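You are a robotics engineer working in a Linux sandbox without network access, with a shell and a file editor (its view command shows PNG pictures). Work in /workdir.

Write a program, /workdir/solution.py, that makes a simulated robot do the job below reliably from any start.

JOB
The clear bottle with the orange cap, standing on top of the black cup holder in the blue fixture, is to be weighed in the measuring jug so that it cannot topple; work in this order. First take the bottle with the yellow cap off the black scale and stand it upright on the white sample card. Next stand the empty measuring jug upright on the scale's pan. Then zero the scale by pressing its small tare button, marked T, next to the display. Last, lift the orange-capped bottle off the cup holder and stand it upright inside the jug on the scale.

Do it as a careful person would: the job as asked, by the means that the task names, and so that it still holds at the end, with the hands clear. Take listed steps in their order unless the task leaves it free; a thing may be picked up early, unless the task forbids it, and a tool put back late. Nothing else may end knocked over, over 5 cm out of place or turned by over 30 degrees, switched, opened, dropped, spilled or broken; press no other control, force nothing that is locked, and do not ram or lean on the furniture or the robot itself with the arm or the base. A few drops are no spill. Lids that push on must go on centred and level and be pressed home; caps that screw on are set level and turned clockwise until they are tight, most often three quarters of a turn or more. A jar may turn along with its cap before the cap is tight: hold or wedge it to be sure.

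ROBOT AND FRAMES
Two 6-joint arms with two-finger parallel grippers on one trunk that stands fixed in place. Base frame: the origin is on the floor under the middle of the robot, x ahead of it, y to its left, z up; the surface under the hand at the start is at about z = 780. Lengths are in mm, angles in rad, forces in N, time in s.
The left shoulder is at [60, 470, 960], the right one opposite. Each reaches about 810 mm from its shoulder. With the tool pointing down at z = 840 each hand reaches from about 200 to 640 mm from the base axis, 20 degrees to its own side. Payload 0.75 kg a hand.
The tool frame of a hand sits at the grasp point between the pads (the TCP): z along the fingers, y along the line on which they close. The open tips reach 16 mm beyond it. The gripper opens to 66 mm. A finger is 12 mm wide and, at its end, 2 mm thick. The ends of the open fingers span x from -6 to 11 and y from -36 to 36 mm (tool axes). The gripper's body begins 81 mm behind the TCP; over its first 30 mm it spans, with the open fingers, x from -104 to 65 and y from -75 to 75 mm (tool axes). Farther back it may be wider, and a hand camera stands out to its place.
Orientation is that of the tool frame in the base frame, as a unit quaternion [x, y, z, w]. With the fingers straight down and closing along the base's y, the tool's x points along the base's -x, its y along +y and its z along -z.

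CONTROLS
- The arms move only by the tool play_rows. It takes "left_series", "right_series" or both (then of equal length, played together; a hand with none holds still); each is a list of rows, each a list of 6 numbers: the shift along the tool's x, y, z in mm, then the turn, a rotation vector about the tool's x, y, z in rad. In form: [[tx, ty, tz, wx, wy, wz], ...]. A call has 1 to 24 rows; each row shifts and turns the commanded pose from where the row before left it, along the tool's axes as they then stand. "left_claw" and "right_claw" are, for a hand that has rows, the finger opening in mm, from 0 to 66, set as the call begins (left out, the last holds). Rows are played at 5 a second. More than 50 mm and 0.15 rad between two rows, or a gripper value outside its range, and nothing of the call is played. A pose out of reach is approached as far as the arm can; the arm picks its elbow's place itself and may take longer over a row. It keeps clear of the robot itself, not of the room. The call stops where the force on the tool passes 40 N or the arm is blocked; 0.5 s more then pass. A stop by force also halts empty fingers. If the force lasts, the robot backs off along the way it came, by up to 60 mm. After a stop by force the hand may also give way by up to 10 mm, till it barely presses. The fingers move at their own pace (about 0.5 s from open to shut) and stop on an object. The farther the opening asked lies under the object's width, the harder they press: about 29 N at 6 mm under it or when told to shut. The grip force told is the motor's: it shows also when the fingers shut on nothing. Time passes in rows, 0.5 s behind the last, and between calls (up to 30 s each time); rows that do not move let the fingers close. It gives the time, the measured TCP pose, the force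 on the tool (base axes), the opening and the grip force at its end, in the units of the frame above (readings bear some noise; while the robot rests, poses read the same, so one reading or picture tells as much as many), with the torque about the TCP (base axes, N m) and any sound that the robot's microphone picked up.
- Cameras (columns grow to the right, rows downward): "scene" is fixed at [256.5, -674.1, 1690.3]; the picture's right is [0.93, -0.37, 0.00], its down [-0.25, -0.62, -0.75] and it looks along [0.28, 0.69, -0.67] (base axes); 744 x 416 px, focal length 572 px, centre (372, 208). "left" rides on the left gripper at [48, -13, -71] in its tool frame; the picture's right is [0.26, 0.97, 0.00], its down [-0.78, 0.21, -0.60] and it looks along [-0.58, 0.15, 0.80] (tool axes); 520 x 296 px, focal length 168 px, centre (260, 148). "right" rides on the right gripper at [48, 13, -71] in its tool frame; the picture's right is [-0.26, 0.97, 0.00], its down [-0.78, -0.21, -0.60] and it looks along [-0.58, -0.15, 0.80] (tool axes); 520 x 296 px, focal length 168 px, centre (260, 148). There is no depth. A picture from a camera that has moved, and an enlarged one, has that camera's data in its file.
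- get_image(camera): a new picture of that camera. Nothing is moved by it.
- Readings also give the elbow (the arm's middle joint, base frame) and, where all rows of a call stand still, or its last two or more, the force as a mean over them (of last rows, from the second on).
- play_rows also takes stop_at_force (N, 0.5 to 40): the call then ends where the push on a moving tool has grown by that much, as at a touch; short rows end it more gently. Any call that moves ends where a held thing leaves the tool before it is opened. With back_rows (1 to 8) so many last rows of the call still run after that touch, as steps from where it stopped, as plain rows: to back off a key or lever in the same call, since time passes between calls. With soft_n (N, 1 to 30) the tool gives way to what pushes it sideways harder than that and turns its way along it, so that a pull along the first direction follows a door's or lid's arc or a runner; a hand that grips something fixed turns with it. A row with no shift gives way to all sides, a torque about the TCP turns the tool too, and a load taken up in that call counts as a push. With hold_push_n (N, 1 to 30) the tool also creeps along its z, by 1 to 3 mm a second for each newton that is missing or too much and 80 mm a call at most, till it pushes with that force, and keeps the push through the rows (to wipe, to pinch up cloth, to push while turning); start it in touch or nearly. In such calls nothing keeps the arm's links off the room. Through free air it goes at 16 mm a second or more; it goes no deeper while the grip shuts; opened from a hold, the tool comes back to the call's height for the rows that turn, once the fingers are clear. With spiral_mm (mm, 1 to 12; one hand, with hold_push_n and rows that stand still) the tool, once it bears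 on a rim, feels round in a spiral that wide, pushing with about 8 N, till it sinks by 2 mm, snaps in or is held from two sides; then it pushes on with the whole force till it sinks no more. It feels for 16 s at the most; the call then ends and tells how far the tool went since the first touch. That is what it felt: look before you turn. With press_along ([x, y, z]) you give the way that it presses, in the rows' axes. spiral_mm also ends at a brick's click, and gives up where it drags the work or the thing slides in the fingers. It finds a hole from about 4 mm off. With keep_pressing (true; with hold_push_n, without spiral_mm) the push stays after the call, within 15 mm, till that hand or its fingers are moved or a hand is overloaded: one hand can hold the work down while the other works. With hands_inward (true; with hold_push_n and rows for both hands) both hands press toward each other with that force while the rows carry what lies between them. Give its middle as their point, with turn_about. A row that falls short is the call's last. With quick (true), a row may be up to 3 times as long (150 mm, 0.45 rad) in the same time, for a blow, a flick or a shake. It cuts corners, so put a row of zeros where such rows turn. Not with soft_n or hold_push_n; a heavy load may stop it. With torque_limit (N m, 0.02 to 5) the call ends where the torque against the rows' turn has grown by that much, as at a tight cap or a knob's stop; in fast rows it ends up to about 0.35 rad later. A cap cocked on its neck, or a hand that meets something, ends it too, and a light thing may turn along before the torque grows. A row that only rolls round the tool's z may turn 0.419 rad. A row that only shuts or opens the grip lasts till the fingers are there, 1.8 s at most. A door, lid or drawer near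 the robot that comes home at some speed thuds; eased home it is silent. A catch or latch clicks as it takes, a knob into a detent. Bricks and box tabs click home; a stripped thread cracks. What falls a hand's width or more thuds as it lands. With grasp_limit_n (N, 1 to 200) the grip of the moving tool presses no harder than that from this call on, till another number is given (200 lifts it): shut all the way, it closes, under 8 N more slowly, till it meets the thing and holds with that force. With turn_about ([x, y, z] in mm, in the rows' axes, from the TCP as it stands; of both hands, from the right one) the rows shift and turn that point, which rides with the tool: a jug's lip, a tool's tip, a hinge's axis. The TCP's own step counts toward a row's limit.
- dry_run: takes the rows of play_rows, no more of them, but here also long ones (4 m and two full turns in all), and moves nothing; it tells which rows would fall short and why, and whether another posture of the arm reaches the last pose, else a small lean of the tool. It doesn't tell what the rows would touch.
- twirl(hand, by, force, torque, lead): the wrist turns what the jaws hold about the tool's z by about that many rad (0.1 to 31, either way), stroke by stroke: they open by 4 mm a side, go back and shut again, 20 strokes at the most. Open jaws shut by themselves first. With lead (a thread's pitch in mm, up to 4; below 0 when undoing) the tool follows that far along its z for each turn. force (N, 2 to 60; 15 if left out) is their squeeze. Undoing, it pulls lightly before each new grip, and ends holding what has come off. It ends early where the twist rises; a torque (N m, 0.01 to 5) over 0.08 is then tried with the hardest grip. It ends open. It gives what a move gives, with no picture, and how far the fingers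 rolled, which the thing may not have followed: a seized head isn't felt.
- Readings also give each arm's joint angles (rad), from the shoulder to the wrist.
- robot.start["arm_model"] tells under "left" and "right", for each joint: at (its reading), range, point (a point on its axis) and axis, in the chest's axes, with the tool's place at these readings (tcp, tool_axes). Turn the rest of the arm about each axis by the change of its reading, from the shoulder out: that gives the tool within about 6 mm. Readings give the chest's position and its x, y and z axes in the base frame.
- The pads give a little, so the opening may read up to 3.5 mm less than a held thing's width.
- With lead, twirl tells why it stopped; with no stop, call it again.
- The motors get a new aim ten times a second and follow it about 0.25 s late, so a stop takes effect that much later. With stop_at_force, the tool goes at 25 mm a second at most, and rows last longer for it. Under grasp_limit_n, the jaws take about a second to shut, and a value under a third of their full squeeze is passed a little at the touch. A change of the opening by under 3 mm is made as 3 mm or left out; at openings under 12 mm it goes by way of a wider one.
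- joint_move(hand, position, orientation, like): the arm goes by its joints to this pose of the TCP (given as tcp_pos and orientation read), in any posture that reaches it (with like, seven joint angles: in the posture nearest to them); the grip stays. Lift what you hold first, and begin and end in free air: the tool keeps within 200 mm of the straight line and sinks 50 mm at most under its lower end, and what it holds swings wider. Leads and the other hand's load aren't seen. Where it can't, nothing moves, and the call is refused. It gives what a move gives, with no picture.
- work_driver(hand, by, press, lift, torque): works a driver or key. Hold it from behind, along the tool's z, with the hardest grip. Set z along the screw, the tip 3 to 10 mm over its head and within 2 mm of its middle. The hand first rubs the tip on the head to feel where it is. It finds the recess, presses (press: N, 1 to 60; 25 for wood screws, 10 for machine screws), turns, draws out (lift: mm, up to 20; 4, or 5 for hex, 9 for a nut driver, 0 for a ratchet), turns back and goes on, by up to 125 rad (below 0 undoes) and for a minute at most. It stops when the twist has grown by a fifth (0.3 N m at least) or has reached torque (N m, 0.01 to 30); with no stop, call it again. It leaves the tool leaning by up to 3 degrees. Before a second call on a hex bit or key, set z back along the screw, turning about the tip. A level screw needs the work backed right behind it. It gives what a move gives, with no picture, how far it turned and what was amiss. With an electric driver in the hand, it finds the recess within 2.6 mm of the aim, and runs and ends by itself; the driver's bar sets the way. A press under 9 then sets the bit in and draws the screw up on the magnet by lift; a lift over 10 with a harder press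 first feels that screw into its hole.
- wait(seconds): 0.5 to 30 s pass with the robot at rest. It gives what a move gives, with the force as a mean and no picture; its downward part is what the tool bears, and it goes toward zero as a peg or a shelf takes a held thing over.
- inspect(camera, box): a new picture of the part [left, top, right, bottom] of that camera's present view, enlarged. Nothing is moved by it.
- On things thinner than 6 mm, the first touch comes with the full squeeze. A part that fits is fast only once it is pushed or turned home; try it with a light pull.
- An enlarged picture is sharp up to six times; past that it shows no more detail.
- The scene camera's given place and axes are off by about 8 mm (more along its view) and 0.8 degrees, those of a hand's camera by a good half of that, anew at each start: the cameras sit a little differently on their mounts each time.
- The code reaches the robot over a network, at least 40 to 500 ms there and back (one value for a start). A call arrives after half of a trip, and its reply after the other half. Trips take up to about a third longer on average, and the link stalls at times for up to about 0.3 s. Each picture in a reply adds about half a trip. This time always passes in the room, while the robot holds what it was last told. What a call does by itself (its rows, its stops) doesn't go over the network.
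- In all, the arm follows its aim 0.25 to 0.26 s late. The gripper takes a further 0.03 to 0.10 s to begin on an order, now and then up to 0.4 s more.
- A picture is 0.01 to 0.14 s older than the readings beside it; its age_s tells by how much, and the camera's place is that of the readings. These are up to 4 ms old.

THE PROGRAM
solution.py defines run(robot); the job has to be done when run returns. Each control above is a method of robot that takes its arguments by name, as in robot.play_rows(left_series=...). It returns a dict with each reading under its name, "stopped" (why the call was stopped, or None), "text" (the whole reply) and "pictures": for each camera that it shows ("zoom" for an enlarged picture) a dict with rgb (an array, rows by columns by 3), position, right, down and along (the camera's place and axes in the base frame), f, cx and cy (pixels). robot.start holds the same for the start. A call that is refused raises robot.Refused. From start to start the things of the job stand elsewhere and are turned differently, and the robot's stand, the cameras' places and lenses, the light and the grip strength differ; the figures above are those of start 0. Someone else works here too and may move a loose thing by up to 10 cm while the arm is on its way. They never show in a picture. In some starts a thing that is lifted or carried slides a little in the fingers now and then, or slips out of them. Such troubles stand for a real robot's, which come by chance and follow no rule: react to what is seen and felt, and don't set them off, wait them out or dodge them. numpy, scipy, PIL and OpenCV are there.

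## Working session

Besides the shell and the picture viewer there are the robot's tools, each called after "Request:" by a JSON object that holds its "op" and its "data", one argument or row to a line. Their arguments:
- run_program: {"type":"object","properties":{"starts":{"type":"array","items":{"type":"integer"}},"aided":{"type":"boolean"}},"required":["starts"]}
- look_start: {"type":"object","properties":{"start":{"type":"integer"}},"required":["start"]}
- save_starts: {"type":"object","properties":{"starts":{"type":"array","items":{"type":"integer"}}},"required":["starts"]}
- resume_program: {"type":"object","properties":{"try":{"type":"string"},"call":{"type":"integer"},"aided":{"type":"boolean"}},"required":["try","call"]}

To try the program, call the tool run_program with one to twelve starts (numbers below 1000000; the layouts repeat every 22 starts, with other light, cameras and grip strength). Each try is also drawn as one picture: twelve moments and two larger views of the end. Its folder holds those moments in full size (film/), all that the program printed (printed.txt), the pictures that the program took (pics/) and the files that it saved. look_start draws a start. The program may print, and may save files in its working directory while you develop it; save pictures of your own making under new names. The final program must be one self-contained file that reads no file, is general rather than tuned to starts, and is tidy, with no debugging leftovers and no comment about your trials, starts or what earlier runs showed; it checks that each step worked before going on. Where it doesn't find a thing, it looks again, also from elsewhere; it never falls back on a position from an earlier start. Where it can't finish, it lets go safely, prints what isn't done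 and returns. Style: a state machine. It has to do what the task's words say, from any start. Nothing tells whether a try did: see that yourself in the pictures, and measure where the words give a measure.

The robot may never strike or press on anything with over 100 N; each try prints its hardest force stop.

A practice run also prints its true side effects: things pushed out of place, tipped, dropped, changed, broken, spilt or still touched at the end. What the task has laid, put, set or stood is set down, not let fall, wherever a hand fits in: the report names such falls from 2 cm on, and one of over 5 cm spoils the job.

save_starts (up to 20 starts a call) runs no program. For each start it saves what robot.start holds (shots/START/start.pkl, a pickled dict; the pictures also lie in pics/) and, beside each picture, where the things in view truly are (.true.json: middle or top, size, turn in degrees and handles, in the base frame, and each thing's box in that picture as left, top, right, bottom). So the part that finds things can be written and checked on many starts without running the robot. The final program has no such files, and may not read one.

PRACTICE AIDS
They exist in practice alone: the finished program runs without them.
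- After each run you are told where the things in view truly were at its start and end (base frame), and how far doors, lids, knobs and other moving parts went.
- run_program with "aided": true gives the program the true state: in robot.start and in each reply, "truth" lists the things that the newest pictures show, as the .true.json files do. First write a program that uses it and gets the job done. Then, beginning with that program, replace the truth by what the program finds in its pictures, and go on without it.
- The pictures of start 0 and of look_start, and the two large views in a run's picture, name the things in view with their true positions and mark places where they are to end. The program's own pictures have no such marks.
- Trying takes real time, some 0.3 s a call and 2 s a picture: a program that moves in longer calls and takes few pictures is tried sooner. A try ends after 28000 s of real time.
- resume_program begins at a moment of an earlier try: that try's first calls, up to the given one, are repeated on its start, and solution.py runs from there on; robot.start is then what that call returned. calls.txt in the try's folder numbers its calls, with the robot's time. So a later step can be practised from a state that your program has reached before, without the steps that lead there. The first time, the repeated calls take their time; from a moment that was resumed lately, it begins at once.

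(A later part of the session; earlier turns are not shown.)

```bash
cd /workdir; cat src/40_arm.py src/50_eyes.py
```

```text
# ------------------------------------------------------------------------------------ motion

OPEN, SHUT = 66.0, 0.0
PAD = np.array([2.5, 0.0, 0.0])
# How far the soft joints come to rest from their aim after turning backwards and forwards.
USUAL_LAG = np.array([[0.004, 0.028, 0.017, 0.002, 0.010, 0.002],
                      [-0.003, 0.002, -0.002, -0.002, -0.003, -0.004]])
LEARNING_JOINTS = np.array([1, 1, 1, 0, 1, 0])
# With the elbow straighter than this, the friction of shoulder and elbow reads as a hard push
# on the tool if they turn against each other.
STRETCHED = 1.2


def eased(length, pace):
    """The shares of a way that are reached row by row, starting and ending softly."""
    count = int(length / pace) + 2
    return (1 - np.cos(np.arange(1, count + 1) * np.pi / count)) / 2


class Arm:
    """Moves one arm to true stances, aiming off by what its joints are found to lag."""

    def __init__(self, robot, world, side):
        self.robot, self.world, self.side = robot, world, side
        self.lag, self.direction, self.clicks = USUAL_LAG.copy(), np.zeros(6), 0
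        self.read(robot.start)
        self.stance, self.goal, self.aim = None, self.joints, self.joints

    def read(self, reply):
        self.joints = np.delete(reply[self.side + "_joint angles"], 2) * JOINT_SIGNS[self.side]
        self.width = reply[self.side + "_grip_width"]
        self.clicks += "click" in str(reply.get("heard"))

    def check(self, reply):
        """Take in a reply and raise a setback if its call was cut short."""
        self.read(reply)
        if reply["stopped"] or any("out of reach" in key for key in reply):
            self.aim, self.direction = self.joints, np.zeros(6)
            self.stance = self.stance and self.stance._replace(tcp=self.tcp())
            raise Setback(f"the {self.side} arm was stopped: {reply['stopped'] or 'out of reach'}")

    def tcp(self):
        return self.world.posture(self.side, self.joints).tcp

    def miss(self):
        return self.tcp() - self.stance.tcp

    def joints_for(self, stance):
        joints = self.world.joints(self.side, stance)
        if joints is None:
            raise Setback(f"the {self.side} hand does not reach")
        return joints

    def aims_for(self, goals):
        """The aims that bring the joints to these goals, one after the other."""
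        self.goal, aims = self.joints, []
        for goal in goals:
            change = goal - self.goal
            self.direction = np.where(np.abs(change) > 0.0015, np.sign(change), self.direction)
            sinking = 2 * change[1] + change[2]
            hardly_opposed = (np.sign(sinking) * change[1:3]).min() > -0.04
            if goal[2] < STRETCHED and abs(sinking) > 0.0015 and hardly_opposed:
                self.direction[1:3] = np.sign(sinking)
            self.goal = np.where(change * self.direction > 0, goal, self.goal)
            lag = self.lag.mean(0) + self.direction * (self.lag[1] - self.lag[0]) / 2
            aims.append(self.goal - lag)
        return aims

    def learn(self):
        error = np.clip(self.joints - self.goal, -0.02, 0.02) * LEARNING_JOINTS
        self.lag += error * [self.direction < 0, self.direction > 0]
        self.lag = np.clip(self.lag, USUAL_LAG - 0.04, USUAL_LAG + 0.04)

    def play(self, aims, claw=None):
        """Play the rows that lead the commanded pose through these aims."""
        steps = [self.aim]
        for aim in aims:
            pieces = int(np.abs(aim - steps[-1]) @ (19, 19, 13, 8, 8, 8)) + 1
            steps += list(np.linspace(steps[-1], aim, pieces + 1)[1:])
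        poses = [forward(self.side, step) for step in steps]
        rows = [[*map(float, (b.tcp - a.tcp) @ a.axes),
                 *map(float, Rotation.from_matrix(a.axes.T @ b.axes).as_rotvec())]
                for a, b in zip(poses, poses[1:])]
        grip = {} if claw is None else {self.side + "_claw": float(claw)}
        for first in range(0, len(rows), 24):
            series = {self.side + "_series": rows[first:first + 24]}
            reply = self.robot.play_rows(**series, **grip)
            self.aim = steps[min(first + 24, len(rows))]
            self.check(reply)

    def swing(self, aim):
        """Turn the joints straight to an aim."""
        pose = forward(self.side, aim)
        reply = self.robot.joint_move(
            hand=self.side, position=pose.tcp.tolist(),
            orientation=Rotation.from_matrix(pose.axes).as_quat().tolist(),
            like=np.insert(aim * JOINT_SIGNS[self.side], 2, 0.0).tolist())
        self.aim = aim
        self.check(reply)

    def follow(self, goals):
        """Lead the joints through goals: by rows, unless the wrist is too straight for them."""
        aims = self.aims_for(goals)
        bends = [aim[4] for aim in (self.aim, *aims)]
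        if min(bends) > 0.12 or max(bends) < -0.12:
            self.play(aims)
            return
        for aim in aims[::-3][::-1]:
            try:
                self.swing(aim)
            except self.robot.Refused:
                self.play([aim])

    def jump(self, stance):
        """Go by the joints, through free air, to a stance."""
        aim = self.aims_for([self.joints_for(stance)])[0]
        if abs(aim[0] - self.aim[0]) > 1.6:
            self.swing((self.aim + aim) / 2)
        self.swing(aim)
        self.stance = stance
        if np.linalg.norm(self.miss()) > 30:
            self.stance = None
            raise Setback(f"the {self.side} hand did not arrive")

    def stairs(self, stance):
        """The corners of a way that rises and sinks in turn, so that the shoulder and the elbow
        never turn against each other."""
        first = self.joints[1:3]
        change = self.joints_for(stance)[1:3] - first
        against = min(change.max(), -change.min())
        corners, count = [], int(against / 0.12) + 1
        for step in range(count if against > 0.003 else 0):
            for share, turned in ((0.5, np.minimum(change, 0)), (1, change)):
                on_line = self.stance.towards(stance, (step + share) / count)
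                joints = self.joints_for(on_line)
                wanted = np.r_[joints[0], first + (step * change + turned) / count, joints[3:]]
                corners.append(on_line.shifted(forward(self.side, wanted).wrist
                                               - forward(self.side, joints).wrist))
        return corners or [stance]

    def glide(self, stance, pace=20.0, learning=True):
        """Go to a stance at about `pace` mm a row: straight, but by stairs at a long reach."""
        way = [self.stance.towards(stance, share)
               for share in eased(self.stance.distance(stance), pace)]
        goals = [self.joints_for(each) for each in way]
        for stretched, part in itertools.groupby(zip(way, goals), lambda at: at[1][2] < STRETCHED):
            stances, straight = zip(*part)
            for end in self.stairs(stances[-1]) if stretched else stances[-1:]:
                shares = eased(self.stance.distance(end), pace)[:, None]
                self.follow(self.joints + shares * (self.joints_for(end) - self.joints)
                            if stretched else straight)
                self.stance = end
                if learning:
                    self.learn()

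    def settle(self, stance, pace=20.0, within=2.0):
        """Go to a stance and correct until the hand is truly there."""
        lag, miss = self.lag.copy(), np.full(3, np.inf)
        for _ in range(4):
            self.glide(stance, pace)
            before, miss = miss, self.miss()
            blocked = np.linalg.norm(miss) > within + 5
            if np.linalg.norm(miss) < within or blocked and np.linalg.norm(miss - before) < 2:
                break
        if blocked:
            self.lag = lag
            raise Setback(f"something holds the {self.side} hand back")

    def lower(self, stance):
        """Sink to a stance bit by bit, and stop if the hand or its load bears on something."""
        start = self.stance
        for share in np.linspace(0, 1, int(start.distance(stance) / 18) + 2)[1:]:
            self.glide(start.towards(stance, share), pace=9, learning=False)
            if self.miss()[2] > 7:
                self.relax()
                raise Setback(f"something is in the way under the {self.side} hand")
            self.learn()

    def touch_down(self, depth, step, till_click=False):
        """Sink in short steps until the hand no longer follows, or one step beyond a click."""
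        trailing, clicks = min(self.miss()[2], 2.0), self.clicks
        for _ in range(int(depth / step)):
            clicked = self.clicks > clicks
            before, lower = self.tcp()[2], self.stance.shifted(-step * UP)
            self.follow([self.joints_for(lower)])
            self.stance = lower
            stuck = before - self.tcp()[2] < 0.4 * step and self.miss()[2] > trailing + 5
            if stuck or till_click and clicked:
                return
        raise Setback(f"the {self.side} hand met nothing on its way down")

    def relax(self):
        """Stop pressing on anything, and stay."""
        self.direction, self.stance = np.zeros(6), self.stance._replace(tcp=self.tcp())
        self.follow([self.joints])

    def claw(self, opening):
        self.play([self.aim] * 3, opening)

    def loosen(self):
        """Open the fingers so gently that what they held stays at rest."""
        for opening in (self.width + 2, self.width + 7, OPEN):
            self.claw(min(opening, OPEN))


# -------------------------------------------------------------------------------- perception

class Eyes:
    """Takes pictures and keeps the world up to date with what they show."""

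    def __init__(self, robot, world):
        self.robot, self.world = robot, world
        self.mount_shift, self.mount_score = {}, Counter()
        self.yaw_detail, self.cameras, self.views = Counter(), {}, {}
        self.seen = set()

    def take(self, arm=None, box=None):
        """A new view, or an enlarged part of it, from an arm's camera or the scene camera."""
        name = arm.side if arm else "scene"
        if box is None:
            picture = self.robot.get_image(camera=name)["pictures"][name]
        else:
            picture = self.robot.inspect(camera=name, box=box)["pictures"]["zoom"]
        place = np.array(picture["position"], float)
        axes = np.array([picture["right"], picture["down"], picture["along"]], float).T
        view = View(picture, place, axes)
        if arm:
            tool = forward(name, arm.joints)
            view.place, view.axes = (place - tool.tcp) @ tool.axes, tool.axes.T @ axes
            if box is None:
                self.find_fingers(arm, view)
            view.place = view.place - self.mount_shift.get(name, 0)
            for side in (-1, 1):
                view.hide((FINGER_CORNERS - (0, (OPEN - arm.width) / 2, 0)) * (1, side, 1))
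        camera = Camera(name, arm.joints if arm else None, view.place, view.axes)
        view.place, view.axes = self.world.locate(camera)
        if box is None:
            self.cameras[name], self.views[name] = camera, view
        return camera, view

    def find_fingers(self, arm, view):
        """Tell from the open fingers how a hand's camera sits on its mount."""
        if self.mount_score[arm.side] < 1.6 and arm.width > OPEN - 1:
            shift, score = finger_offset(view)
            if score > max(1.2, self.mount_score[arm.side]):
                self.mount_shift[arm.side], self.mount_score[arm.side] = shift, score

    def enlarge(self, arm, view, points):
        """An enlarged view of the part of a view where these points show."""
        pixels = view.project(np.reshape(points, (-1, 3)))
        middle, half = pixels.mean(0), np.maximum(0.6 * np.ptp(pixels, axis=0) + 6, 30)
        middle = np.clip(middle, 0, view.size)
        corners = np.clip([middle - half, middle + half], 0, view.size)
        return self.take(arm, [int(edge) for edge in corners.ravel()])

    def worth(self, side, stance):
        """How much a hand's camera would show of the things from a stance, and from how near."""
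        view = copy.copy(self.views[side])
        joints = self.world.joints(side, stance)
        view.place, view.axes = self.world.locate(self.cameras[side]._replace(joints=joints))
        poses = {kind: self.world[kind] for kind in KINDS if kind in self.world}
        return sum(max(kind.shown(view, pose) - 0.6, 0) / (400 + apart(stance.tcp, pose))
                   for kind, pose in poses.items())

    def heights(self, kind):
        """The heights at which a thing is to be looked for."""
        if kind in self.world:
            return [self.world[kind][2]]
        grounds = {YELLOW: [PAN_Z], ORANGE: [HOLDER_Z, PAN_Z]}.get(kind, [TABLE_Z])
        return [ground + kind.height for ground in grounds]

    def grounded(self, kind, view, pose):
        """The pose on the same line of sight at which the thing stands on something, or None."""
        sight = pose[:3] - view.place
        for ground in sorted((HOLDER_Z, PAN_Z + JUG_FLOOR, PAN_Z, CARD_Z, TABLE_Z),
                             key=lambda z: abs(z + kind.height - pose[2])):
            rise = ground + kind.height - pose[2]
            point = pose[:3] + (rise * UP if abs(sight[2]) < 0.25 * np.linalg.norm(sight)
                                else sight * rise / sight[2])
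            if (ground in self.grounds(kind, point)
                    and np.linalg.norm(point - pose[:3]) < 15 + 0.2 * np.linalg.norm(sight)):
                return np.append(point, pose[3])
        return None

    def grounds(self, kind, point):
        """What a thing could be standing on at a point."""
        if kind in (SCALE, CARD):
            return [TABLE_Z]
        grounds = [self.world.ground(point)]
        if kind is ORANGE:
            if JUG in self.world and apart(point, self.world[JUG]) < 35:
                grounds = [self.world.ground(self.world[JUG]) + JUG_FLOOR]
            grounds.append(HOLDER_Z)
        return grounds

    def search(self, kind, view, area):
        """The fits of a thing in those parts of an area that a view shows."""
        count = 8 if area is WORK_AREA else 3
        return [fit for z in self.heights(kind) for fit in kind.fits(view, area, z, count)]

    @staticmethod
    def discrepancy(camera, view, pose, off):
        """The size of an offset, of which a camera tells the part along its view but poorly."""
        along = unit(pose[:3] - view.place)
        discount = 0.97 if camera.name == "scene" else 0.6
        return np.linalg.norm(off - discount * (off @ along) * along)

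    def note(self, kind, camera, view, pose, slack):
        """Record a sighting. If it lies more than `slack` from the thing, that has been moved."""
        off = self.world[kind][:3] - pose[:3] if kind in self.world else None
        if off is None or self.discrepancy(camera, view, pose, off) > slack:
            grounded = self.grounded(kind, view, pose)
            if grounded is None:
                return
            self.world.put(kind, grounded)
            self.yaw_detail[kind] = 0
        detail = view.pixels_per_mm(pose[:3])
        if detail > 0.5 * self.yaw_detail[kind]:
            self.world.yaw_of[kind], self.yaw_detail[kind] = pose[3], detail
        if camera.name != "scene" or not self.world.seen_by("scene", kind):
            self.world.sight(kind, camera, view, pose)
        self.seen.add(kind)

    def watch(self, kind, view):
        """Check with the scene camera that a thing is where it was, or else search for it."""
        watched = kind in self.world and self.world.seen_by("scene", kind)
        if watched:
            pose, score = kind.fine.refine(view, self.world[kind], 1.5)
            if apart(pose, self.world[kind]) < 3.5 and kind.accepts(view, pose, score):
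                self.seen.add(kind)
                return
        area = around(self.world[kind], 130) if kind in self.world else WORK_AREA
        hints = [(pose, 1.25 * score) for pose, score in self.search(kind, view, area)]
        for _ in range(2):
            hint = kind.best(view, hints)
            if hint is None:
                return
            camera, zoom = self.enlarge(None, view, kind.fine.placed([hint], view.place))
            pose = kind.best(zoom, kind.fits(zoom, around(hint, 10), hint[2], 2))
            if pose is not None:
                self.note(kind, camera, zoom, pose, 3.5 if watched else 8)
                return
            hints = [fit for fit in hints if apart(fit[0], hint) > 30]

    def spot(self, kind, camera, view):
        """Look for a thing in the view of a hand's camera."""
        if kind in self.world:
            middles = [self.world[kind]]
        else:
            middles = grid(WORK_AREA, 120, 240)
        fits = []
        for middle in middles:
            area = around(middle, 130)
            if view.shows([(x, y, self.heights(kind)[0]) for x in np.linspace(*area[0], 5)
                           for y in np.linspace(*area[1], 5)]) > 0.1:
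                fits += self.search(kind, view, area)
        if kind in self.world and kind.shown(view, self.world[kind]):
            fits.append(kind.fine.refine(view, self.world[kind], 4, loose=True))
        pose = kind.best(view, fits)
        if pose is not None:
            sure = kind not in self.seen and self.world.seen_by(camera.name) >= 6
            slack = 7 + 0.02 * np.linalg.norm(pose[:3] - view.place) if sure else np.inf
            self.note(kind, camera, view, pose, slack)

    def look(self, arm=None, kinds=KINDS):
        """Look for standing things with the scene camera and, if given, an arm's own."""
        self.seen = set()
        view = self.take()[1]
        for kind in kinds:
            self.watch(kind, view)
        if arm:
            camera, view = self.take(arm)
            for kind in kinds:
                self.spot(kind, camera, view)
        if self.world.sightings:
            self.world.solve()
        return self.seen

    def reads_zero(self, arm):
        """Whether the scale's display shows zero to a hand's camera, or else to the scene's."""
        frame = in_frame(rectangle(*DISPLAY_SIZE), self.world[SCALE])
        for own in (arm, None):
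            view = self.take(own)[1]
            if view.shows(frame) > 0.9:
                zoom = self.enlarge(own, view, in_frame(rectangle(90, 140), self.world[SCALE]))[1]
                pose = DISPLAY.refine(zoom, self.world[SCALE], 3, loose=True)[0]
                if reads_zero(display_ink(zoom, pose)):
                    return True
        return False
```

```bash
cd /workdir; cat src/60_plan.py
```

```text
# ---------------------------------------------------------------------------------- planning

# The hand as balls (x, y, z, radius) in the tool frame: fingers, body, camera and its counterpart.
FINGER_BALLS = np.array([(2.5, 33, 8, 9), (2.5, 42, -15, 17), (2.5, 52, -50, 24)])
BODY_BALLS = np.array([(0, 42, -108, 34), (0, -42, -108, 34), (48, 0, -86, 27), (-40, 0, -102, 24),
                       (-80, 0, -102, 26), (0, 0, -150, 40), (0, 0, -200, 40)])
FIXTURE_RADIUS, FIXTURE_TOP = 225.0, HOLDER_Z + 12
PLATFORM_FRONT, PLATFORM_TOP, COLUMN_RADIUS = 178.0, 835.0, 64.0
SAFE_Z, SAFE_RADIUS, EASY_REACH = 1120.0, 430.0, 520.0
ABOVE, LIFT, CLEARANCE, LEAST_ELBOW = 34.0, 40.0, 18.0, 0.5

# A hold: the stance that takes a thing, and the thing's offset and yaw in the heading's frame.
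Grip = namedtuple("Grip", "kind side stance offset yaw")


def in_front(side, heading, radius, z, pitch=0.0):
    """A stance given from the shoulder; the heading counts towards the robot's middle."""
    tcp = SHOULDER[side] + radius * level(heading * (1 if side == "right" else -1))
    return Stance(np.array([tcp[0], tcp[1], z]), pitch)


def outwards(side, point):
    return level(bearing(point[:3] - SHOULDER[side]))


def gate(side, stance):
    """The stance nearest to this one from which the arm can swing freely."""
    z = max(SAFE_Z, stance.tcp[2])
    ahead, aside, up = HAND * (turn_z(stance.turn) @ leaning(stance.pitch))[:, 2]
    wrist_height = z - up - SHOULDER[side][2]
    easy = ahead + np.sqrt(max(EASY_REACH ** 2 - aside ** 2 - wrist_height ** 2, 0))
    radius = max(min(apart(stance.tcp, SHOULDER[side]), SAFE_RADIUS, easy), 250 + 0.65 * ahead)
    x, y, _ = SHOULDER[side] + radius * outwards(side, stance.tcp)
    return stance._replace(tcp=np.array([x, y, z]))


def vantage(side, point):
    """A stance in free air from which a hand's camera looks down on a point."""
    return gate(side, Stance(point[:3] - 130 * outwards(side, point), 0.0))


def standing(kind, point, ground):
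    """Where a thing's pose lies when it stands on a ground at a point."""
    return np.array([point[0], point[1], ground + kind.height])


def body(kind, pose):
    """A standing thing as upright cylinders (x, y, radius, bottom, top)."""
    foot = pose[2] - kind.height
    if kind is JUG:
        spout, handle = in_frame([(-50, 0, 0), (85, 0, 0)], pose)
        return np.array([(*pose[:2], JUG_RIM_RADIUS + 1, foot, pose[2]),
                         (*spout[:2], 22, pose[2] - 30, pose[2]),
                         (*handle[:2], 19, foot + 30, pose[2] - 9)])
    return np.array([(*pose[:2], BOTTLE_RADIUS, foot, pose[2] - 20),
                     (*pose[:2], CAP_RADIUS, foot, pose[2] + CAP_HEIGHT / 2)])


def gap(cylinders, others):
    """The least room between two sets of upright cylinders."""
    a, b = cylinders[:, None], others[None]
    sideways = np.linalg.norm(a[..., :2] - b[..., :2], axis=-1) - a[..., 2] - b[..., 2]
    return np.maximum(sideways, np.maximum(a[..., 3] - b[..., 4], b[..., 3] - a[..., 4])).min()


def as_cylinders(centres, radii):
    return np.c_[centres[:, :2], radii, centres[:, 2] - radii, centres[:, 2] + radii]


class Planner:
    """Chooses stances and ways that the arms reach and that keep clear of everything."""

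    def __init__(self, world):
        self.world = world
        self.fixture = None

    def obstacles(self, *but):
        """Upright cylinders for the fixture and for all standing things but those named."""
        rows = [body(kind, self.world[kind]) for kind in (JUG, YELLOW, ORANGE)
                if kind in self.world and kind not in but]
        if self.fixture is not None:
            rows.append([(*self.fixture[:2], FIXTURE_RADIUS, TABLE_Z, FIXTURE_TOP)])
        return np.vstack([(0, 0, 0, -1, 0), *rows])

    def room(self, side, stance, obstacles, grip=None, opening=OPEN):
        """How clear an arm, with what it holds, stays of obstacles and of the robot's stand."""
        joints = self.world.joints(side, stance)
        if joints is None or joints[2] < LEAST_ELBOW:
            return -np.inf
        arm = self.world.posture(side, joints)
        fingers = FINGER_BALLS - (0, (OPEN - opening) / 2, 0, 0)
        balls = np.vstack([fingers, fingers * (1, -1, 1, 1), BODY_BALLS])
        hand = as_cylinders(arm.tcp + balls[:, :3] @ arm.axes.T, balls[:, 3])
        if grip:
            hand = np.vstack([hand, body(grip.kind, self.carried(grip, stance))])
        stand = np.array([(*SHOULDER[side][:2], COLUMN_RADIUS, 0, 1000),
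                          (PLATFORM_FRONT - 1e5, 0, 1e5, 0, PLATFORM_TOP)])
        forearm = as_cylinders(np.linspace(arm.wrist, arm.elbow, 5), np.full(5, 40))
        return min(gap(hand, np.vstack([obstacles, stand])), gap(forearm, obstacles))

    def room_along(self, side, stances, obstacles, grip=None):
        least = np.inf
        for a, b in zip(stances, stances[1:]):
            for share in np.linspace(0, 1, int(a.distance(b) / 30) + 2):
                least = min(least, self.room(side, a.towards(b, share), obstacles, grip))
                if least < 0:
                    return least
        return least

    def raised(self, side, stance, by):
        """The stance lifted: straight up, but also drawn in a little at a long reach."""
        joints = self.world.joints(side, stance)
        inwards = 0.4 * np.clip(by, 0, 70) if joints is not None and joints[2] < 1.0 else 0.0
        return stance.shifted(by * UP - inwards * outwards(side, stance.tcp))

    def hover(self, side, stance):
        """Where the hand waits before it goes to a stance, and has that place in view."""
        over = self.raised(side, stance, ABOVE)
        for back in (55, 25, 0):
            hover = over.shifted(-back * self.world.axes(side, stance)[:, 2])
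            if self.world.joints(side, hover) is not None:
                break
        return hover

    def way_in(self, side, stance):
        hover = self.hover(side, stance)
        return [gate(side, hover), hover, self.raised(side, stance, ABOVE), stance]

    def stance_for(self, side, point, offset, pitch, turn, bank=0.0):
        """The stance at which the point lies at an offset, in the heading's frame, from the TCP."""
        stance = Stance(point[:3], pitch, turn, bank)
        for _ in range(5):
            heading = self.world.heading(side, stance)
            stance = stance._replace(tcp=point[:3] - turn_z(heading) @ offset)
        return stance

    def carried(self, grip, stance):
        """The pose of a held thing."""
        heading = self.world.heading(grip.side, stance)
        return np.append(stance.tcp + turn_z(heading) @ grip.offset, heading + grip.yaw)

    def holding(self, grip, point, turn):
        """The stance that holds a thing at a point."""
        _, pitch, _, bank = grip.stance
        return self.stance_for(grip.side, point, grip.offset, pitch, turn, bank)

    def grip(self, kind, side, pitch, turn=0.0, flank=0):
        """A bottle is taken by its cap, the jug by its wall on the hand's left or right flank."""
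        pose = self.world[kind]
        bank = -flank * deg(3.5)
        axes = leaning(pitch, bank)
        if kind is JUG:
            offset = axes @ PAD + (0, -flank * (JUG_RIM_RADIUS - 1.5), 14)
        else:
            offset = axes @ (PAD + (0, 0, 3))
        stance = self.stance_for(side, pose, offset, pitch, turn, bank)
        return Grip(kind, side, stance, offset, pose[3] - self.world.heading(side, stance))

    def regrip(self, grip):
        """The same hold on the thing as it now stands."""
        stance = grip.stance
        return self.grip(grip.kind, grip.side, stance.pitch, stance.turn, -np.sign(stance.bank))

    def grips(self, kind):
        """The holds on a thing that can be reached, with what speaks against each."""
        if kind is JUG:
            turns = deg(np.arange(-90, 91, 15))
            choices = itertools.product(SIDES, deg([0, 15, 30, 42]), turns, (-1, 1))
        else:
            choices = itertools.product(SIDES, deg([30, 45, 60, 70, 78, 84, 90]))
        obstacles = self.obstacles(kind)
        for choice in choices:
            grip = self.grip(kind, *choice)
            if kind is not JUG or self.on_plain_wall(grip):
                cost = self.cost(grip.side, grip.stance, obstacles)
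                if cost < np.inf:
                    yield cost, grip

    @staticmethod
    def on_plain_wall(grip, margin=0.0):
        """Whether the fingers keep clear of the jug's handle and spout."""
        return deg(42) - margin < abs(wrap(grip.yaw - bearing(-grip.offset))) < deg(125) + margin

    def cost(self, side, stance, obstacles, grip=None):
        """What speaks against working in a stance: little room, a long reach or an odd posture."""
        stances = [stance, self.raised(side, stance, ABOVE), self.hover(side, stance)]
        room = min(self.room(side, each, obstacles, held)
                   for each, held in zip(stances, (grip, grip, None)))
        if room < 4:
            return np.inf
        elbow = min(self.world.joints(side, each)[2] for each in stances)
        return (4 * max(0, 40 - room) + 350 * max(0, 1.1 - elbow) + 40 * stance.pitch
                + 15 * abs(stance.turn))

    def handle_misfit(self, yaw):
        """How far the jug's handle or spout would reach into the way of the later steps."""
        pan = self.world.pan()
        from_hand = abs(wrap(yaw - bearing(SHOULDER["right"] - pan)))
        from_button = abs(wrap(yaw - bearing(in_frame(BUTTON_ON_SCALE, self.world[SCALE]) - pan)))
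        return max(abs(from_hand - deg(95)) - deg(30), deg(85) - from_button, 0)

    def set_downs(self, grip, point):
        """The stances that stand a held thing at a point, the best first, with their costs."""
        obstacles = self.obstacles(grip.kind, *([JUG] if grip.kind is ORANGE else []))
        options = []
        for turn in deg(np.arange(-135, 136, 15)) if grip.kind is JUG else [0.0]:
            stance = self.holding(grip, point, turn)
            awkward = self.handle_misfit(self.carried(grip, stance)[3]) if grip.kind is JUG else 0
            if awkward < deg(15) or apart(point, self.world.pan()) > 30:
                cost = (self.cost(grip.side, stance, obstacles, grip) + 300 * awkward
                        + 10 * abs(turn - grip.stance.turn))
                if cost < np.inf:
                    options.append((cost, stance))
        return sorted(options, key=lambda option: option[0])

    def route(self, grip, start, end):
        """The lowest and shortest way for a held thing from over one stance to over another."""
        obstacles = self.obstacles(grip.kind)
        foot_to_tcp = grip.kind.height - grip.offset[2]
        lowest = max(PAN_Z, end.tcp[2] - foot_to_tcp) + LIFT
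        aside = np.cross(UP, end.tcp - start.tcp) / max(apart(start.tcp, end.tcp), 1)
        best = (4, None)
        for foot, detour in sorted(itertools.product((lowest, 880, 965, 1010, 1065),
                                                     (0, -70, 70, -140, 140, -210, 210)),
                                   key=lambda way: 2 * way[0] + abs(way[1])):
            if foot < lowest:
                continue
            first, last = (self.raised(grip.side, each, foot + foot_to_tcp - each.tcp[2])
                           for each in (start, end))
            way = [first, first.towards(last, 0.5).shifted(detour * aside), last]
            if detour and not inside(CLEAR_AREA, way[1].tcp):
                continue
            room = self.room_along(grip.side, way, obstacles, grip)
            best = max(best, (room, way if detour else way[::2]), key=lambda option: option[0])
            if room > CLEARANCE:
                break
        return best[1]

    def transfer(self, kind, point):
        """The best hold by which one arm can take a thing to a point, or None."""
        options = [(cost + more, grip, end) for cost, grip in self.grips(kind)
                   for more, end in self.set_downs(grip, point)[:1]]
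        obstacles = self.obstacles(kind)
        for _, grip, end in sorted(options, key=lambda option: option[0])[:12]:
            if (self.room_along(grip.side, self.way_in(grip.side, grip.stance), obstacles) > 4
                    and self.route(grip, grip.stance, end)):
                return grip
        return None

    def stopovers(self, kind):
        """Free places on the table that both arms reach, the handiest first."""
        points = [standing(kind, point, TABLE_Z) for point in grid(CLEAR_AREA, 40, 40)
                  if all(self.world.ground(np.r_[point, 0] + 85 * level(angle)) == TABLE_Z
                         for angle in deg(np.arange(0, 360, 30)))]
        points = [point for point in points if apart(point, self.world[kind]) > 60
                  and gap(body(kind, np.append(point, 0)), self.obstacles(kind)) > 50]
        return sorted(points, key=lambda point: max(apart(point, at) for at in SHOULDER.values()))

    def button_presses(self):
        """The ways to put a corner of the shut fingers on the tare button, the best first."""
        obstacles, options = self.obstacles(), []
        for pitch, turn in itertools.product(deg([0, 12, 24, 36]), deg(np.arange(-135, 136, 15))):
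            stance = self.on_button(pitch, turn)
            room = min(self.room("right", stance, obstacles, opening=SHUT),
                       self.room("right", stance.shifted(2 * ABOVE * UP), obstacles))
            if room > 2:
                straight = max(0, 0.2 - abs(self.world.joints("right", stance)[4]))
                cost = 4 * max(0, 35 - room) + 300 * straight + 15 * abs(turn) - 10 * pitch
                options.append((cost, pitch, turn))
        return [option[1:] for option in sorted(options)]

    def on_button(self, pitch, turn):
        button = in_frame(BUTTON_ON_SCALE, self.world[SCALE])
        tip = leaning(pitch) @ (7.0 if pitch else PAD[0], 0, 15.5)
        return self.stance_for("right", button, tip, pitch, turn)

    def parks(self, side, eye):
        """Stances out of the way, first those that hide least from the scene camera."""
        points = [self.world[kind][:3] for kind in KINDS if kind in self.world] * 12
        points += list(itertools.product((300, 420, 600, 750), range(-400, 401, 100), (850,)))
        sights = np.array(points) - eye
        sights /= np.linalg.norm(sights, axis=1, keepdims=True)

        def hidden(stance):
            arm = self.world.posture(side, self.world.joints(side, stance))
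            hand = np.linspace(arm.wrist, arm.tcp - 60 * arm.axes[:, 2], 3)
            balls = np.vstack([np.linspace(SHOULDER[side], arm.elbow, 5),
                               np.linspace(arm.elbow, arm.wrist, 5), hand]) - eye
            off = np.linalg.norm(np.cross(balls[:, None], sights[None]), axis=-1)
            return np.clip((np.r_[[75] * 10, [130] * 3][:, None] - off) / 40, 0, 1).max(0).sum()

        places = ((-25, 240), (-25, 330), (0, 240), (0, 330), (-50, 240), (-70, 240),
                  (15, 240), (15, 330))
        return sorted((in_front(side, deg(heading), radius, SAFE_Z) for heading, radius in places),
                      key=hidden)
```

```bash
cd /workdir; cat src/70_job.py
```

```text
# ----------------------------------------------------------------------------------- the job

class State(Enum):
    """The states of the job; each is handled by the method of its name."""

    SURVEY = auto()
    CALIBRATE = auto()
    CHOOSE = auto()
    SEARCH = auto()
    APPROACH = auto()
    PICK_UP = auto()
    LIFT = auto()
    CARRY = auto()
    PUT_DOWN = auto()
    AIM = auto()
    TARE = auto()
    REVIEW = auto()
    RECOVER = auto()
    GIVE_UP = auto()
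    DONE = auto()


Step = namedtuple("Step", "words kind")
CLEAR_SCALE = Step("stand the yellow-capped bottle on the card", YELLOW)
PLACE_JUG = Step("stand the jug on the scale", JUG)
ZERO_SCALE = Step("zero the scale", None)
PLACE_BOTTLE = Step("stand the orange-capped bottle in the jug", ORANGE)
STEPS = (CLEAR_SCALE, PLACE_JUG, ZERO_SCALE, PLACE_BOTTLE)
VISITS_ALLOWED = {State.CHOOSE: 14, State.RECOVER: 12, State.SEARCH: 4}


class Job:
    """The state machine. Each state does one thing, checks it and names the next state."""

    def __init__(self, robot):
        self.robot, self.world = robot, World()
        self.eyes, self.planner = Eyes(robot, self.world), Planner(self.world)
        self.arms = {side: Arm(robot, self.world, side) for side in SIDES}
        self.parked, self.unseen, self.visits = set(), set(), Counter()
        self.step = self.grip = self.stopover = self.press = None
        self.holding = self.tared = False

    def run(self):
        state = State.SURVEY
        while state is not State.DONE:
            self.visits[state, self.step] += 1
            if self.visits[state, self.step] > VISITS_ALLOWED.get(state, 8):
                state = State.GIVE_UP
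            state = self.attempt(getattr(self, state.name.lower())) or State.RECOVER

    def attempt(self, action):
        """Do something; if that fails, say why and give None."""
        try:
            return action()
        except (Setback, self.robot.Refused) as why:
            print(f"Setback in {action.__name__.replace('_', ' ')}: {why}")
            return None

    # What is done and what comes next.

    def stands_at(self, kind, point, within):
        return kind in self.world and apart(self.world[kind], point) < within

    def is_done(self, step):
        world = self.world
        filled = (JUG in world and self.stands_at(ORANGE, world[JUG], 30)
                  and world[ORANGE][2] < HOLDER_Z)
        if step is CLEAR_SCALE:
            return CARD in world and self.stands_at(YELLOW, world[CARD], 14)
        if step is PLACE_JUG:
            return (SCALE in world and self.stands_at(JUG, world.pan(), 24 if self.tared else 14)
                    and (self.tared or self.planner.handle_misfit(world[JUG][3]) < deg(28)))
        return self.tared if step is ZERO_SCALE else filled

    def next_step(self):
        return next((step for step in STEPS if not self.is_done(step)), None)

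    def ready_to_press(self, arm, planned):
        """Look whether the jug is still on the pan and the button where the hand is going."""
        self.eyes.look(arm)
        return (self.next_step() is ZERO_SCALE
                and planned.distance(self.planner.on_button(*self.press)) < 15)

    def destination(self):
        """Where the thing of the present step is to stand next, as the room now is."""
        if self.stopover is not None:
            return self.stopover
        if self.step is CLEAR_SCALE:
            return standing(YELLOW, self.world[CARD], CARD_Z)
        if self.step is PLACE_JUG:
            return standing(JUG, self.world.pan(), PAN_Z)
        return standing(ORANGE, self.world[JUG], PAN_Z + JUG_FLOOR)

    # The states.

    def survey(self):
        """Clear the scene camera's view and find the things."""
        for choice in range(3):
            self.park(choice)
            if len(self.eyes.look()) == len(KINDS):
                break
        return State.CALIBRATE

    def calibrate(self):
        """Let each hand look at the things from several sides, to learn where it truly is."""
        for side in SIDES:
            self.eyes.take(self.work_with(side))
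            for pitch, z in ((deg(15), 1180), (deg(50), 1130), (0.0, 1130)):
                self.look_from(side, self.best_lookout(side, pitch, z))
        return State.CHOOSE

    def choose(self):
        """Take up the first step that is not done, and plan how to hold its thing."""
        if any(kind not in self.world for kind in KINDS):
            return State.SEARCH
        if self.planner.fixture is None:
            self.planner.fixture = self.world[ORANGE]
        if any(self.world.seen_by(side) < 4 for side in SIDES):
            return State.CALIBRATE
        self.step, self.stopover = self.next_step(), None
        if self.step is None:
            return State.REVIEW
        if self.step is not CLEAR_SCALE and self.is_done(PLACE_BOTTLE):
            return State.GIVE_UP
        if self.step is ZERO_SCALE:
            return State.AIM
        for self.stopover in [None, *self.planner.stopovers(self.step.kind)[:12]]:
            self.grip = self.planner.transfer(self.step.kind, self.destination())
            if self.grip:
                return State.APPROACH
        raise Setback(f"no hand can bring {self.step.kind.name} to its place")

    def search(self):
        """Look for what is missing, with the arms elsewhere and then with the hands' cameras."""
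        visit = self.visits[State.SEARCH, self.step]
        self.park(visit % 3)
        self.eyes.look()
        for side, heading in itertools.product(SIDES, (30, 55, 5)):
            if any(kind not in self.world for kind in KINDS):
                self.work_with(side)
                self.look_from(side, in_front(side, deg(heading), 250 + 40 * visit, SAFE_Z + 50))
        return State.CHOOSE

    def approach(self):
        """Bring the hand near the thing and see whether the planned hold still suits."""
        kind, planned = self.grip.kind, self.grip
        arm = self.work_with(planned.side)
        self.go_to(arm, self.planner.hover(arm.side, planned.stance))
        if kind not in self.eyes.look(arm) and kind not in self.unseen:
            self.unseen.add(kind)
            self.world.forget(kind)
            raise Setback(f"{kind.name} is not seen where it was")
        self.unseen.discard(kind)
        self.grip = self.planner.regrip(planned)
        suits = (planned.stance.distance(self.grip.stance) < 15 and self.next_step() is self.step
                 and self.planner.set_downs(self.grip, self.destination())
                 and (kind is not JUG or self.planner.on_plain_wall(self.grip, deg(8))))
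        return State.PICK_UP if suits else State.CHOOSE

    def pick_up(self):
        """Lower the open fingers round the cap or over the wall, and shut them."""
        arm, grip = self.arms[self.grip.side], self.grip
        arm.settle(self.planner.raised(arm.side, grip.stance, ABOVE), pace=10, within=4)
        self.eyes.look(kinds=[grip.kind])
        if self.planner.regrip(grip).stance.distance(grip.stance) > 5:
            arm.glide(self.planner.hover(arm.side, grip.stance), pace=10)
            return State.CHOOSE
        arm.glide(self.planner.raised(arm.side, grip.stance, 12), pace=8)
        arm.settle(grip.stance, pace=6, within=2.5)
        self.holding = True
        self.world.forget(grip.kind)
        self.tared = self.tared and grip.kind is not JUG
        arm.claw(SHUT)
        self.check_grip()
        return State.LIFT

    def lift(self):
        """Raise the thing off its ground and see that it hangs in the fingers."""
        arm = self.arms[self.grip.side]
        arm.settle(self.planner.raised(arm.side, self.grip.stance, LIFT), pace=8, within=7)
        self.check_grip()
        return State.CARRY

    def carry(self):
        """Take the held thing to over its place, and see that the place is still there."""
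        point = self.destination()
        ends = self.planner.set_downs(self.grip, point)
        if not ends:
            return self.put_back()
        self.bring_over(ends[0][1])
        self.eyes.look(kinds=[kind for kind in KINDS if kind is not self.grip.kind])
        if self.next_step() is not self.step:
            return self.put_back()
        return State.PUT_DOWN if apart(point, self.destination()) < 8 else State.CARRY

    def put_down(self):
        """Lower the held thing until it stands, let go, draw back and look at it."""
        arm, grip = self.arms[self.grip.side], self.grip
        end = self.planner.holding(grip, self.destination(), arm.stance.turn)
        if grip.kind is ORANGE and self.stopover is None:
            arm.settle(end.shifted((JUG_HEIGHT + 28) * UP), pace=12, within=3)
            arm.lower(end.shifted(70 * UP))
        self.set_down(end)
        if grip.kind not in self.eyes.look(arm):
            self.world.forget(grip.kind)
        return State.CHOOSE

    def aim(self):
        """Bring the right hand down beside the jug, over the tare button."""
        presses = self.planner.button_presses()
        if not presses:
            raise Setback("the tare button cannot be reached")
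        self.press = presses[(self.visits[State.AIM, self.step] - 1) // 2 % len(presses)]
        arm, planned = self.work_with("right"), self.planner.on_button(*self.press)
        self.go_to(arm, planned.shifted((JUG_HEIGHT + ABOVE) * UP))
        if not self.ready_to_press(arm, planned):
            return State.CHOOSE
        arm.lower(planned.shifted(2 * ABOVE * UP))
        return State.TARE if self.ready_to_press(arm, planned) else State.CHOOSE

    def tare(self):
        """Press the button with the shut fingers and read the display.

        Every second press goes on past the click. If the display stays illegible, three clicks
        are taken for proof.
        """
        arm, stance = self.arms["right"], self.planner.on_button(*self.press)
        arm.claw(SHUT)
        arm.glide(stance.shifted(26 * UP), pace=12)
        arm.settle(stance.shifted(10 * UP), pace=8, within=1.5)
        arm.touch_down(30, step=2, till_click=self.visits[State.TARE, self.step] % 2 == 1)
        arm.relax()
        arm.glide(stance.shifted(2 * ABOVE * UP), pace=12)
        self.look_from("right", vantage("right", self.world[SCALE]))
        self.tared = self.eyes.reads_zero(arm) or arm.clicks >= 3
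        if not self.tared:
            raise Setback("the display does not show zero")
        return State.CHOOSE

    def review(self):
        """With the hands clear, see that everything still stands."""
        self.park()
        unseen = {YELLOW, JUG, ORANGE} - self.eyes.look()
        for side, kind in itertools.product(SIDES, (YELLOW, ORANGE, JUG)):
            if kind in unseen:
                self.work_with(side)
                unseen -= self.look_from(side, vantage(side, self.world[kind]))
        for kind in unseen - {JUG}:
            self.world.forget(kind)
        if self.next_step():
            return State.CHOOSE
        self.park(sides=[side for side in SIDES if side not in self.parked])
        print("The job is done.")
        return State.DONE

    def recover(self):
        """Go on with what is still held; otherwise get the hands clear and look afresh."""
        if self.holding and self.has_grip():
            return State.CARRY
        self.clear_hands()
        self.eyes.look()
        return State.CHOOSE

    def give_up(self):
        """Stand down what is held, draw back and tell what is left."""
        for action in (self.put_back, self.stand_below):
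            if self.holding and self.has_grip():
                self.attempt(action)
        self.attempt(self.clear_hands)
        for step in STEPS:
            if not self.is_done(step):
                print("Not done:", step.words)
        return State.DONE

    # Moving the empty hands.

    def withdraw(self, arm):
        """Bring a hand up to where it can swing freely."""
        if arm.stance and gate(arm.side, arm.stance).distance(arm.stance) > 25:
            arm.glide(gate(arm.side, arm.stance), pace=30)

    def go_to(self, arm, stance):
        """Bring an empty hand, by way of free air, to a stance near the things."""
        if not arm.stance or arm.stance.distance(stance) > 25:
            self.withdraw(arm)
            arm.jump(gate(arm.side, stance))
        if arm.width < OPEN - 2:
            arm.claw(OPEN)
        arm.settle(stance, pace=25, within=5)

    def park(self, choice=0, sides=SIDES):
        eye = self.robot.start["pictures"]["scene"]["position"]
        for side in sorted(sides, key=lambda side: side in self.parked):
            self.withdraw(self.arms[side])
            self.arms[side].jump(self.planner.parks(side, eye)[2 * choice])
            self.parked.add(side)

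    def work_with(self, side):
        """Get the other arm out of the way."""
        self.park(sides=[other for other in SIDES if other != side and other not in self.parked])
        self.parked.discard(side)
        return self.arms[side]

    def clear_hands(self):
        """Open what is shut on nothing, rise from among the things and park."""
        for arm in self.arms.values():
            if self.holding and arm.side == self.grip.side:
                self.holding = False
                arm.loosen()
            if arm.stance and gate(arm.side, arm.stance).distance(arm.stance) > 25:
                arm.glide(self.planner.raised(arm.side, arm.stance, ABOVE), pace=10)
        self.park()

    def best_lookout(self, side, pitch, z):
        """The stance of this pitch and height from which a hand's camera shows most things."""
        obstacles = self.planner.obstacles()
        stances = [in_front(side, heading, radius + 120 * np.sin(pitch), z, pitch)
                   for heading in deg(np.arange(0, 71, 10)) for radius in (240, 300, 360, 420)]
        return max((stance for stance in stances if self.planner.room(side, stance, obstacles) > 60
                    and self.world.joints(side, stance)[2] > STRETCHED),
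                   key=lambda stance: self.eyes.worth(side, stance))

    def look_from(self, side, stance):
        arm = self.arms[side]
        self.withdraw(arm)
        arm.jump(stance)
        arm.claw(OPEN)
        return self.eyes.look(arm)

    # Moving what is held.

    def has_grip(self):
        low, high = (0.8, 9) if self.grip.kind is JUG else (28, 47)
        return low < self.arms[self.grip.side].width < high

    def check_grip(self):
        if not self.has_grip():
            raise Setback(f"{self.grip.kind.name} is not in the fingers")

    def bring_over(self, end):
        """Carry the held thing to over where a stance would stand it."""
        arm = self.arms[self.grip.side]
        way = self.planner.route(self.grip, arm.stance, end)
        if not way:
            raise Setback(f"there is no way for {self.grip.kind.name}")
        for stance in way:
            arm.settle(stance, pace=18 if arm.stance.distance(stance) > 70 else 8, within=7)
            self.check_grip()

    def set_down(self, end):
        """Lower the held thing from just over a stance until it stands, and leave it."""
        arm = self.arms[self.grip.side]
        arm.settle(self.planner.raised(arm.side, end, 28), pace=8, within=3)
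        arm.glide(end.shifted(14 * UP), pace=5, learning=False)
        self.check_grip()
        self.release(30)

    def release(self, depth):
        """Feel for the ground under the held thing, open the fingers and draw back."""
        arm, grip = self.arms[self.grip.side], self.grip
        arm.touch_down(depth, step=3)
        arm.relax()
        pose = self.planner.carried(grip, arm.stance)
        pose[2] = min((ground + grip.kind.height for ground in self.eyes.grounds(grip.kind, pose)),
                      key=lambda z: abs(z - pose[2]))
        self.holding = False
        self.world.put(grip.kind, pose)
        arm.loosen()
        for stance in self.planner.way_in(arm.side, arm.stance)[2:0:-1]:
            arm.glide(stance, pace=10)

    def put_back(self):
        """Stand the held thing where it was taken from."""
        self.bring_over(self.grip.stance)
        self.set_down(self.grip.stance)
        return State.CHOOSE

    def stand_below(self):
        """Stand the held thing on whatever lies under it."""
        self.release(self.arms[self.grip.side].tcp()[2] - TABLE_Z)


def run(robot):
    Job(robot).run()
```

```bash
cd /workdir; cat w/t13.py; cat w/t13r.py; cat w/fault.py; cat w/bf.sh; cat w/ed.py; cat w/rep.py
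```

```text
exec(open('/workdir/w/dev.py').read())
from multiprocessing import Pool
import os
def sides(v,p):
    tones=v.tones().mean(2);o=[]
    for k in range(4):
        a,b=np.array(CARD_SIZE)[::1 if k%2==0 else -1]/2
        q=p+(0,0,0,k*np.pi/2)
        pts=lambda d:in_frame(np.linspace((a+d,-.8*b,0),(a+d,.8*b,0),21),q)
        o.append(v.median(tones,pts(-7))-v.median(tones,pts(7)) if v.shows(pts(7))>.3 and v.shows(pts(-7))>.3 else 9)
    return np.sort(o)
def one(f):
    v=load(f);out=[]
    if 'C' not in v.d['truth']: return out
    t=v.d['truth']['C'];cam='s' if f.endswith('scene.pkl') else 'z' if f.endswith('_z.pkl') else 'h'
    if cam=='z':
        c=v.place+v.axes@np.r_[(v.size/2-v.centre)/v.f,1]*1;d=c-v.place;c=v.place+d*(782-v.place[2])/d[2]
        fits=CARD.fits(v,around(c,20),782,2)
    elif cam=='s': fits=CARD.fits(v,WORK_AREA,782,8)
    else: fits=[x for m in grid(WORK_AREA,120,240) if v.shows([(x,y,782) for x in np.linspace(m[0]-130,m[0]+130,5) for y in np.linspace(m[1]-130,m[1]+130,5)])>.1 for x in CARD.fits(v,around(m,130),782,3)]
    for p,s in fits:
        if Kind.accepts(CARD,v,p,s*(1.25 if cam=='s' else 1)):
            ok=np.linalg.norm(np.cross(unit(p[:3]-v.place),t[:3]-p[:3]))<45 and abs(wrap(2*(p[3]-deg(t[3]))))<.3
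            on=apart(v.d['truth'].get('Y',(0,0)),t)<50
            out.append((f[14:],cam,ok,on,s,sides(v,p),p))
    return out
if __name__=='__main__':
    fs=[f for f in sorted(glob.glob('/workdir/runs/01[789]*/v0[0-3]*.pkl')+glob.glob('/workdir/runs/020*/v0[0-3]*.pkl')) if 'scene.pkl' not in f or 'v003' in f]
    R=sum(Pool(2).map(one,fs),[]);pickle.dump(R,open('/workdir/w/t13.pkl','wb'))
import pickle,numpy as np
R=pickle.load(open('/workdir/w/t13.pkl','rb'))
for cam in 'szh':
  for ok in (1,0):
    B={}
    for x in R:
        if x[1]==cam and x[2]==ok and (x[0] not in B or x[4]>B[x[0]][4]): B[x[0]]=x
    r=list(B.values())
    if r: print(cam,ok,len(r),*[np.percentile([x[5][k] for x in r],(0,2,10,50,90,98,100)).round(2).tolist() for k in(0,1)],np.percentile([x[4] for x in r],(0,10,50,100)).round(2).tolist())


# DEV FAULTS
import os as _os, re as _re
_m = _re.search(r'start(\d+)', _os.getcwd())
say('cwd', _os.getcwd())
_F = FAULTS.get(int(_m.group(1))) if _m else None
say('PRINT fault', _F)
def _once(key, n=1):
    _S[key] = _S.get(key, 0) + 1
    return _S[key] <= n
def _replace(cls, name):
    old = getattr(cls, name)
    def deco(new):
        def f(s, *a, **k): return new(old, s, *a, **k)
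        f.__name__ = name; setattr(cls, name, f)
    return deco
if _F in ('dropY', 'dropJ', 'dropO'):
    @_replace(Job, 'lift')
    def _(old, s):
        if _N[s.grip.kind] == _F[4] and _once('drop'):
            arm = s.arms[s.grip.side]
            arm.settle(s.planner.raised(arm.side, s.grip.stance, 20), pace=8, within=7)
            arm.claw(arm.width + 8)
            arm.glide(s.planner.raised(arm.side, s.grip.stance, 45), pace=8)
            arm.claw(SHUT)
        return old(s)
if _F and _F.startswith('blind'):
    _k = {v: k for k, v in _N.items()}[_F[5]]
    @_replace(Eyes, 'take')
    def _(old, s, arm=None, box=None):
        c, v = old(s, arm, box)
        t = _S['truth'].get(_F[5])
        if arm is None and t is not None:
            p = t[:3] + (0, 0, 88 if _F[5] in 'YO' else 0)
            cv2.circle(v.rgb, tuple(int(x) for x in v.project(p)), int((45 if _F[5] in 'YO' else 130) * v.pixels_per_mm(p)), (60, 60, 60), -1)
        return c, v
if _F in ('relayY', 'relayJ'):
    @_replace(Planner, 'transfer')
    def _(old, s, kind, point):
        return None if _N[kind] == _F[5] and _once('relay') else old(s, kind, point)
if _F == 'backO':
    @_replace(Job, 'carry')
    def _(old, s):
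        r = old(s)
        return s.put_back() if s.grip.kind is ORANGE and _once('back') else r
if _F == 'giveupJ':
    @_replace(Job, 'put_down')
    def _(old, s):
        if s.grip.kind is JUG: raise Setback('fault')
        return old(s)
if _F == 'belowY':
    @_replace(Job, 'bring_over')
    def _(old, s, end): raise Setback('fault')
if _F == 'rim':
    @_replace(Job, 'put_down')
    def _(old, s):
        if s.grip.kind is ORANGE and _once('rim'):
            d = s.destination; s.destination = lambda: d() + (0, -36, 0)
            try: return old(s)
            finally: del s.destination
        return old(s)
if _F == 'miss':
    @_replace(Job, 'tare')
    def _(old, s):
        if _once('miss'):
            d = s.planner.on_button; s.planner.on_button = lambda *a: d(*a).shifted(np.array([0, 17., 0]))
            try: return old(s)
            finally: del s.planner.on_button
        return old(s)
#!/bin/sh
cd /workdir; w/build.sh dev; echo "FAULTS = $1" >> solution.py; cat w/fault.py >> solution.py
def sub(path, old, new):
    path='/workdir/'+path
    s=open(path).read(); assert s.count(old)==1,(path,old,s.count(old)); open(path,'w').write(s.replace(old,new))
import sys,re,glob,ast,numpy as np
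for d in sorted(sum((glob.glob(f'/workdir/runs/{a}*') for a in sys.argv[1:]),[])):
    T={};held=None;st='';out=[];ph='';tilt={};F=0
    for l in open(d+'/log.txt'):
        if l.startswith('=='): w=l.split();ph=w[1];st=w[2];out.append({'approach':'ap'+st+'@'+w[4][5:],'pick_up':'pk','carry':'ca','lift':'li','put_down':'pd'}.get(ph,ph+'@'+w[4][5:])+('*' if 'stopover' in l else ''))
        elif l.startswith(' - '): ph=l.split()[1]
        elif l.startswith('PRINT'): out.append('"'+l[6:110].strip().replace('Setback in ','!').replace('The job is done.','ok')[:64]+'"')
        elif 'SOUND' in l: out.append('<'+l.split(None,3)[3].strip()[:20]+'>')
        elif l.startswith('end'): w=l.split();out.append(f't{float(w[2]):.0f} n{w[4]} cpu{float(w[6]):.0f} Fmax{F}')
        elif l.startswith(('   glide','   touch')): F=max(F,int(l.split()[-1]))
        elif l.startswith('      inhand'):
            v=np.array(ast.literal_eval(l[l.index('['):l.index(']')+1]))
            if ph=='pick_up': ih=v
            elif ph!='release' and (np.abs(v-ih)[:3].max()>7 or abs(v[2]-ih[2])>4): out.append(f'SLID {l.split()[1]} {(v-ih).tolist()}');ih=v
        elif l.startswith('      truth'):
            k=l.split()[1];v=np.array(ast.literal_eval(l[l.index('['):l.index(']')+1]))
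            mine=st==k and ph in('lift','carry','put_down','put_back','release')
            if k in T and not mine and (np.abs(v-T[k])[:3].max()>6) : out.append(f'MOVED {k} in {ph} {(v-T[k])[:5].round().astype(int).tolist()}')
            if v[4]>4 and v[4]>tilt.get(k,0)+3: tilt[k]=v[4];out.append(f'TILT {k} {v[4]:.0f} in {ph}')
            T[k]=v
    e=''
    try:
        j=T['J'][:2]-14.5*np.array([np.cos(np.radians(T['J'][3])),np.sin(np.radians(T['J'][3]))])
        e=f"Y{np.hypot(*(T['Y']-T['C'])[:2]):.0f} J{np.hypot(*(j-T['S'][:2])):.0f} O{np.hypot(*(j-T['O'][:2])):.0f}"
    except KeyError: pass
    print(d.split('/')[-1],e,' '.join(out[2:]))
```

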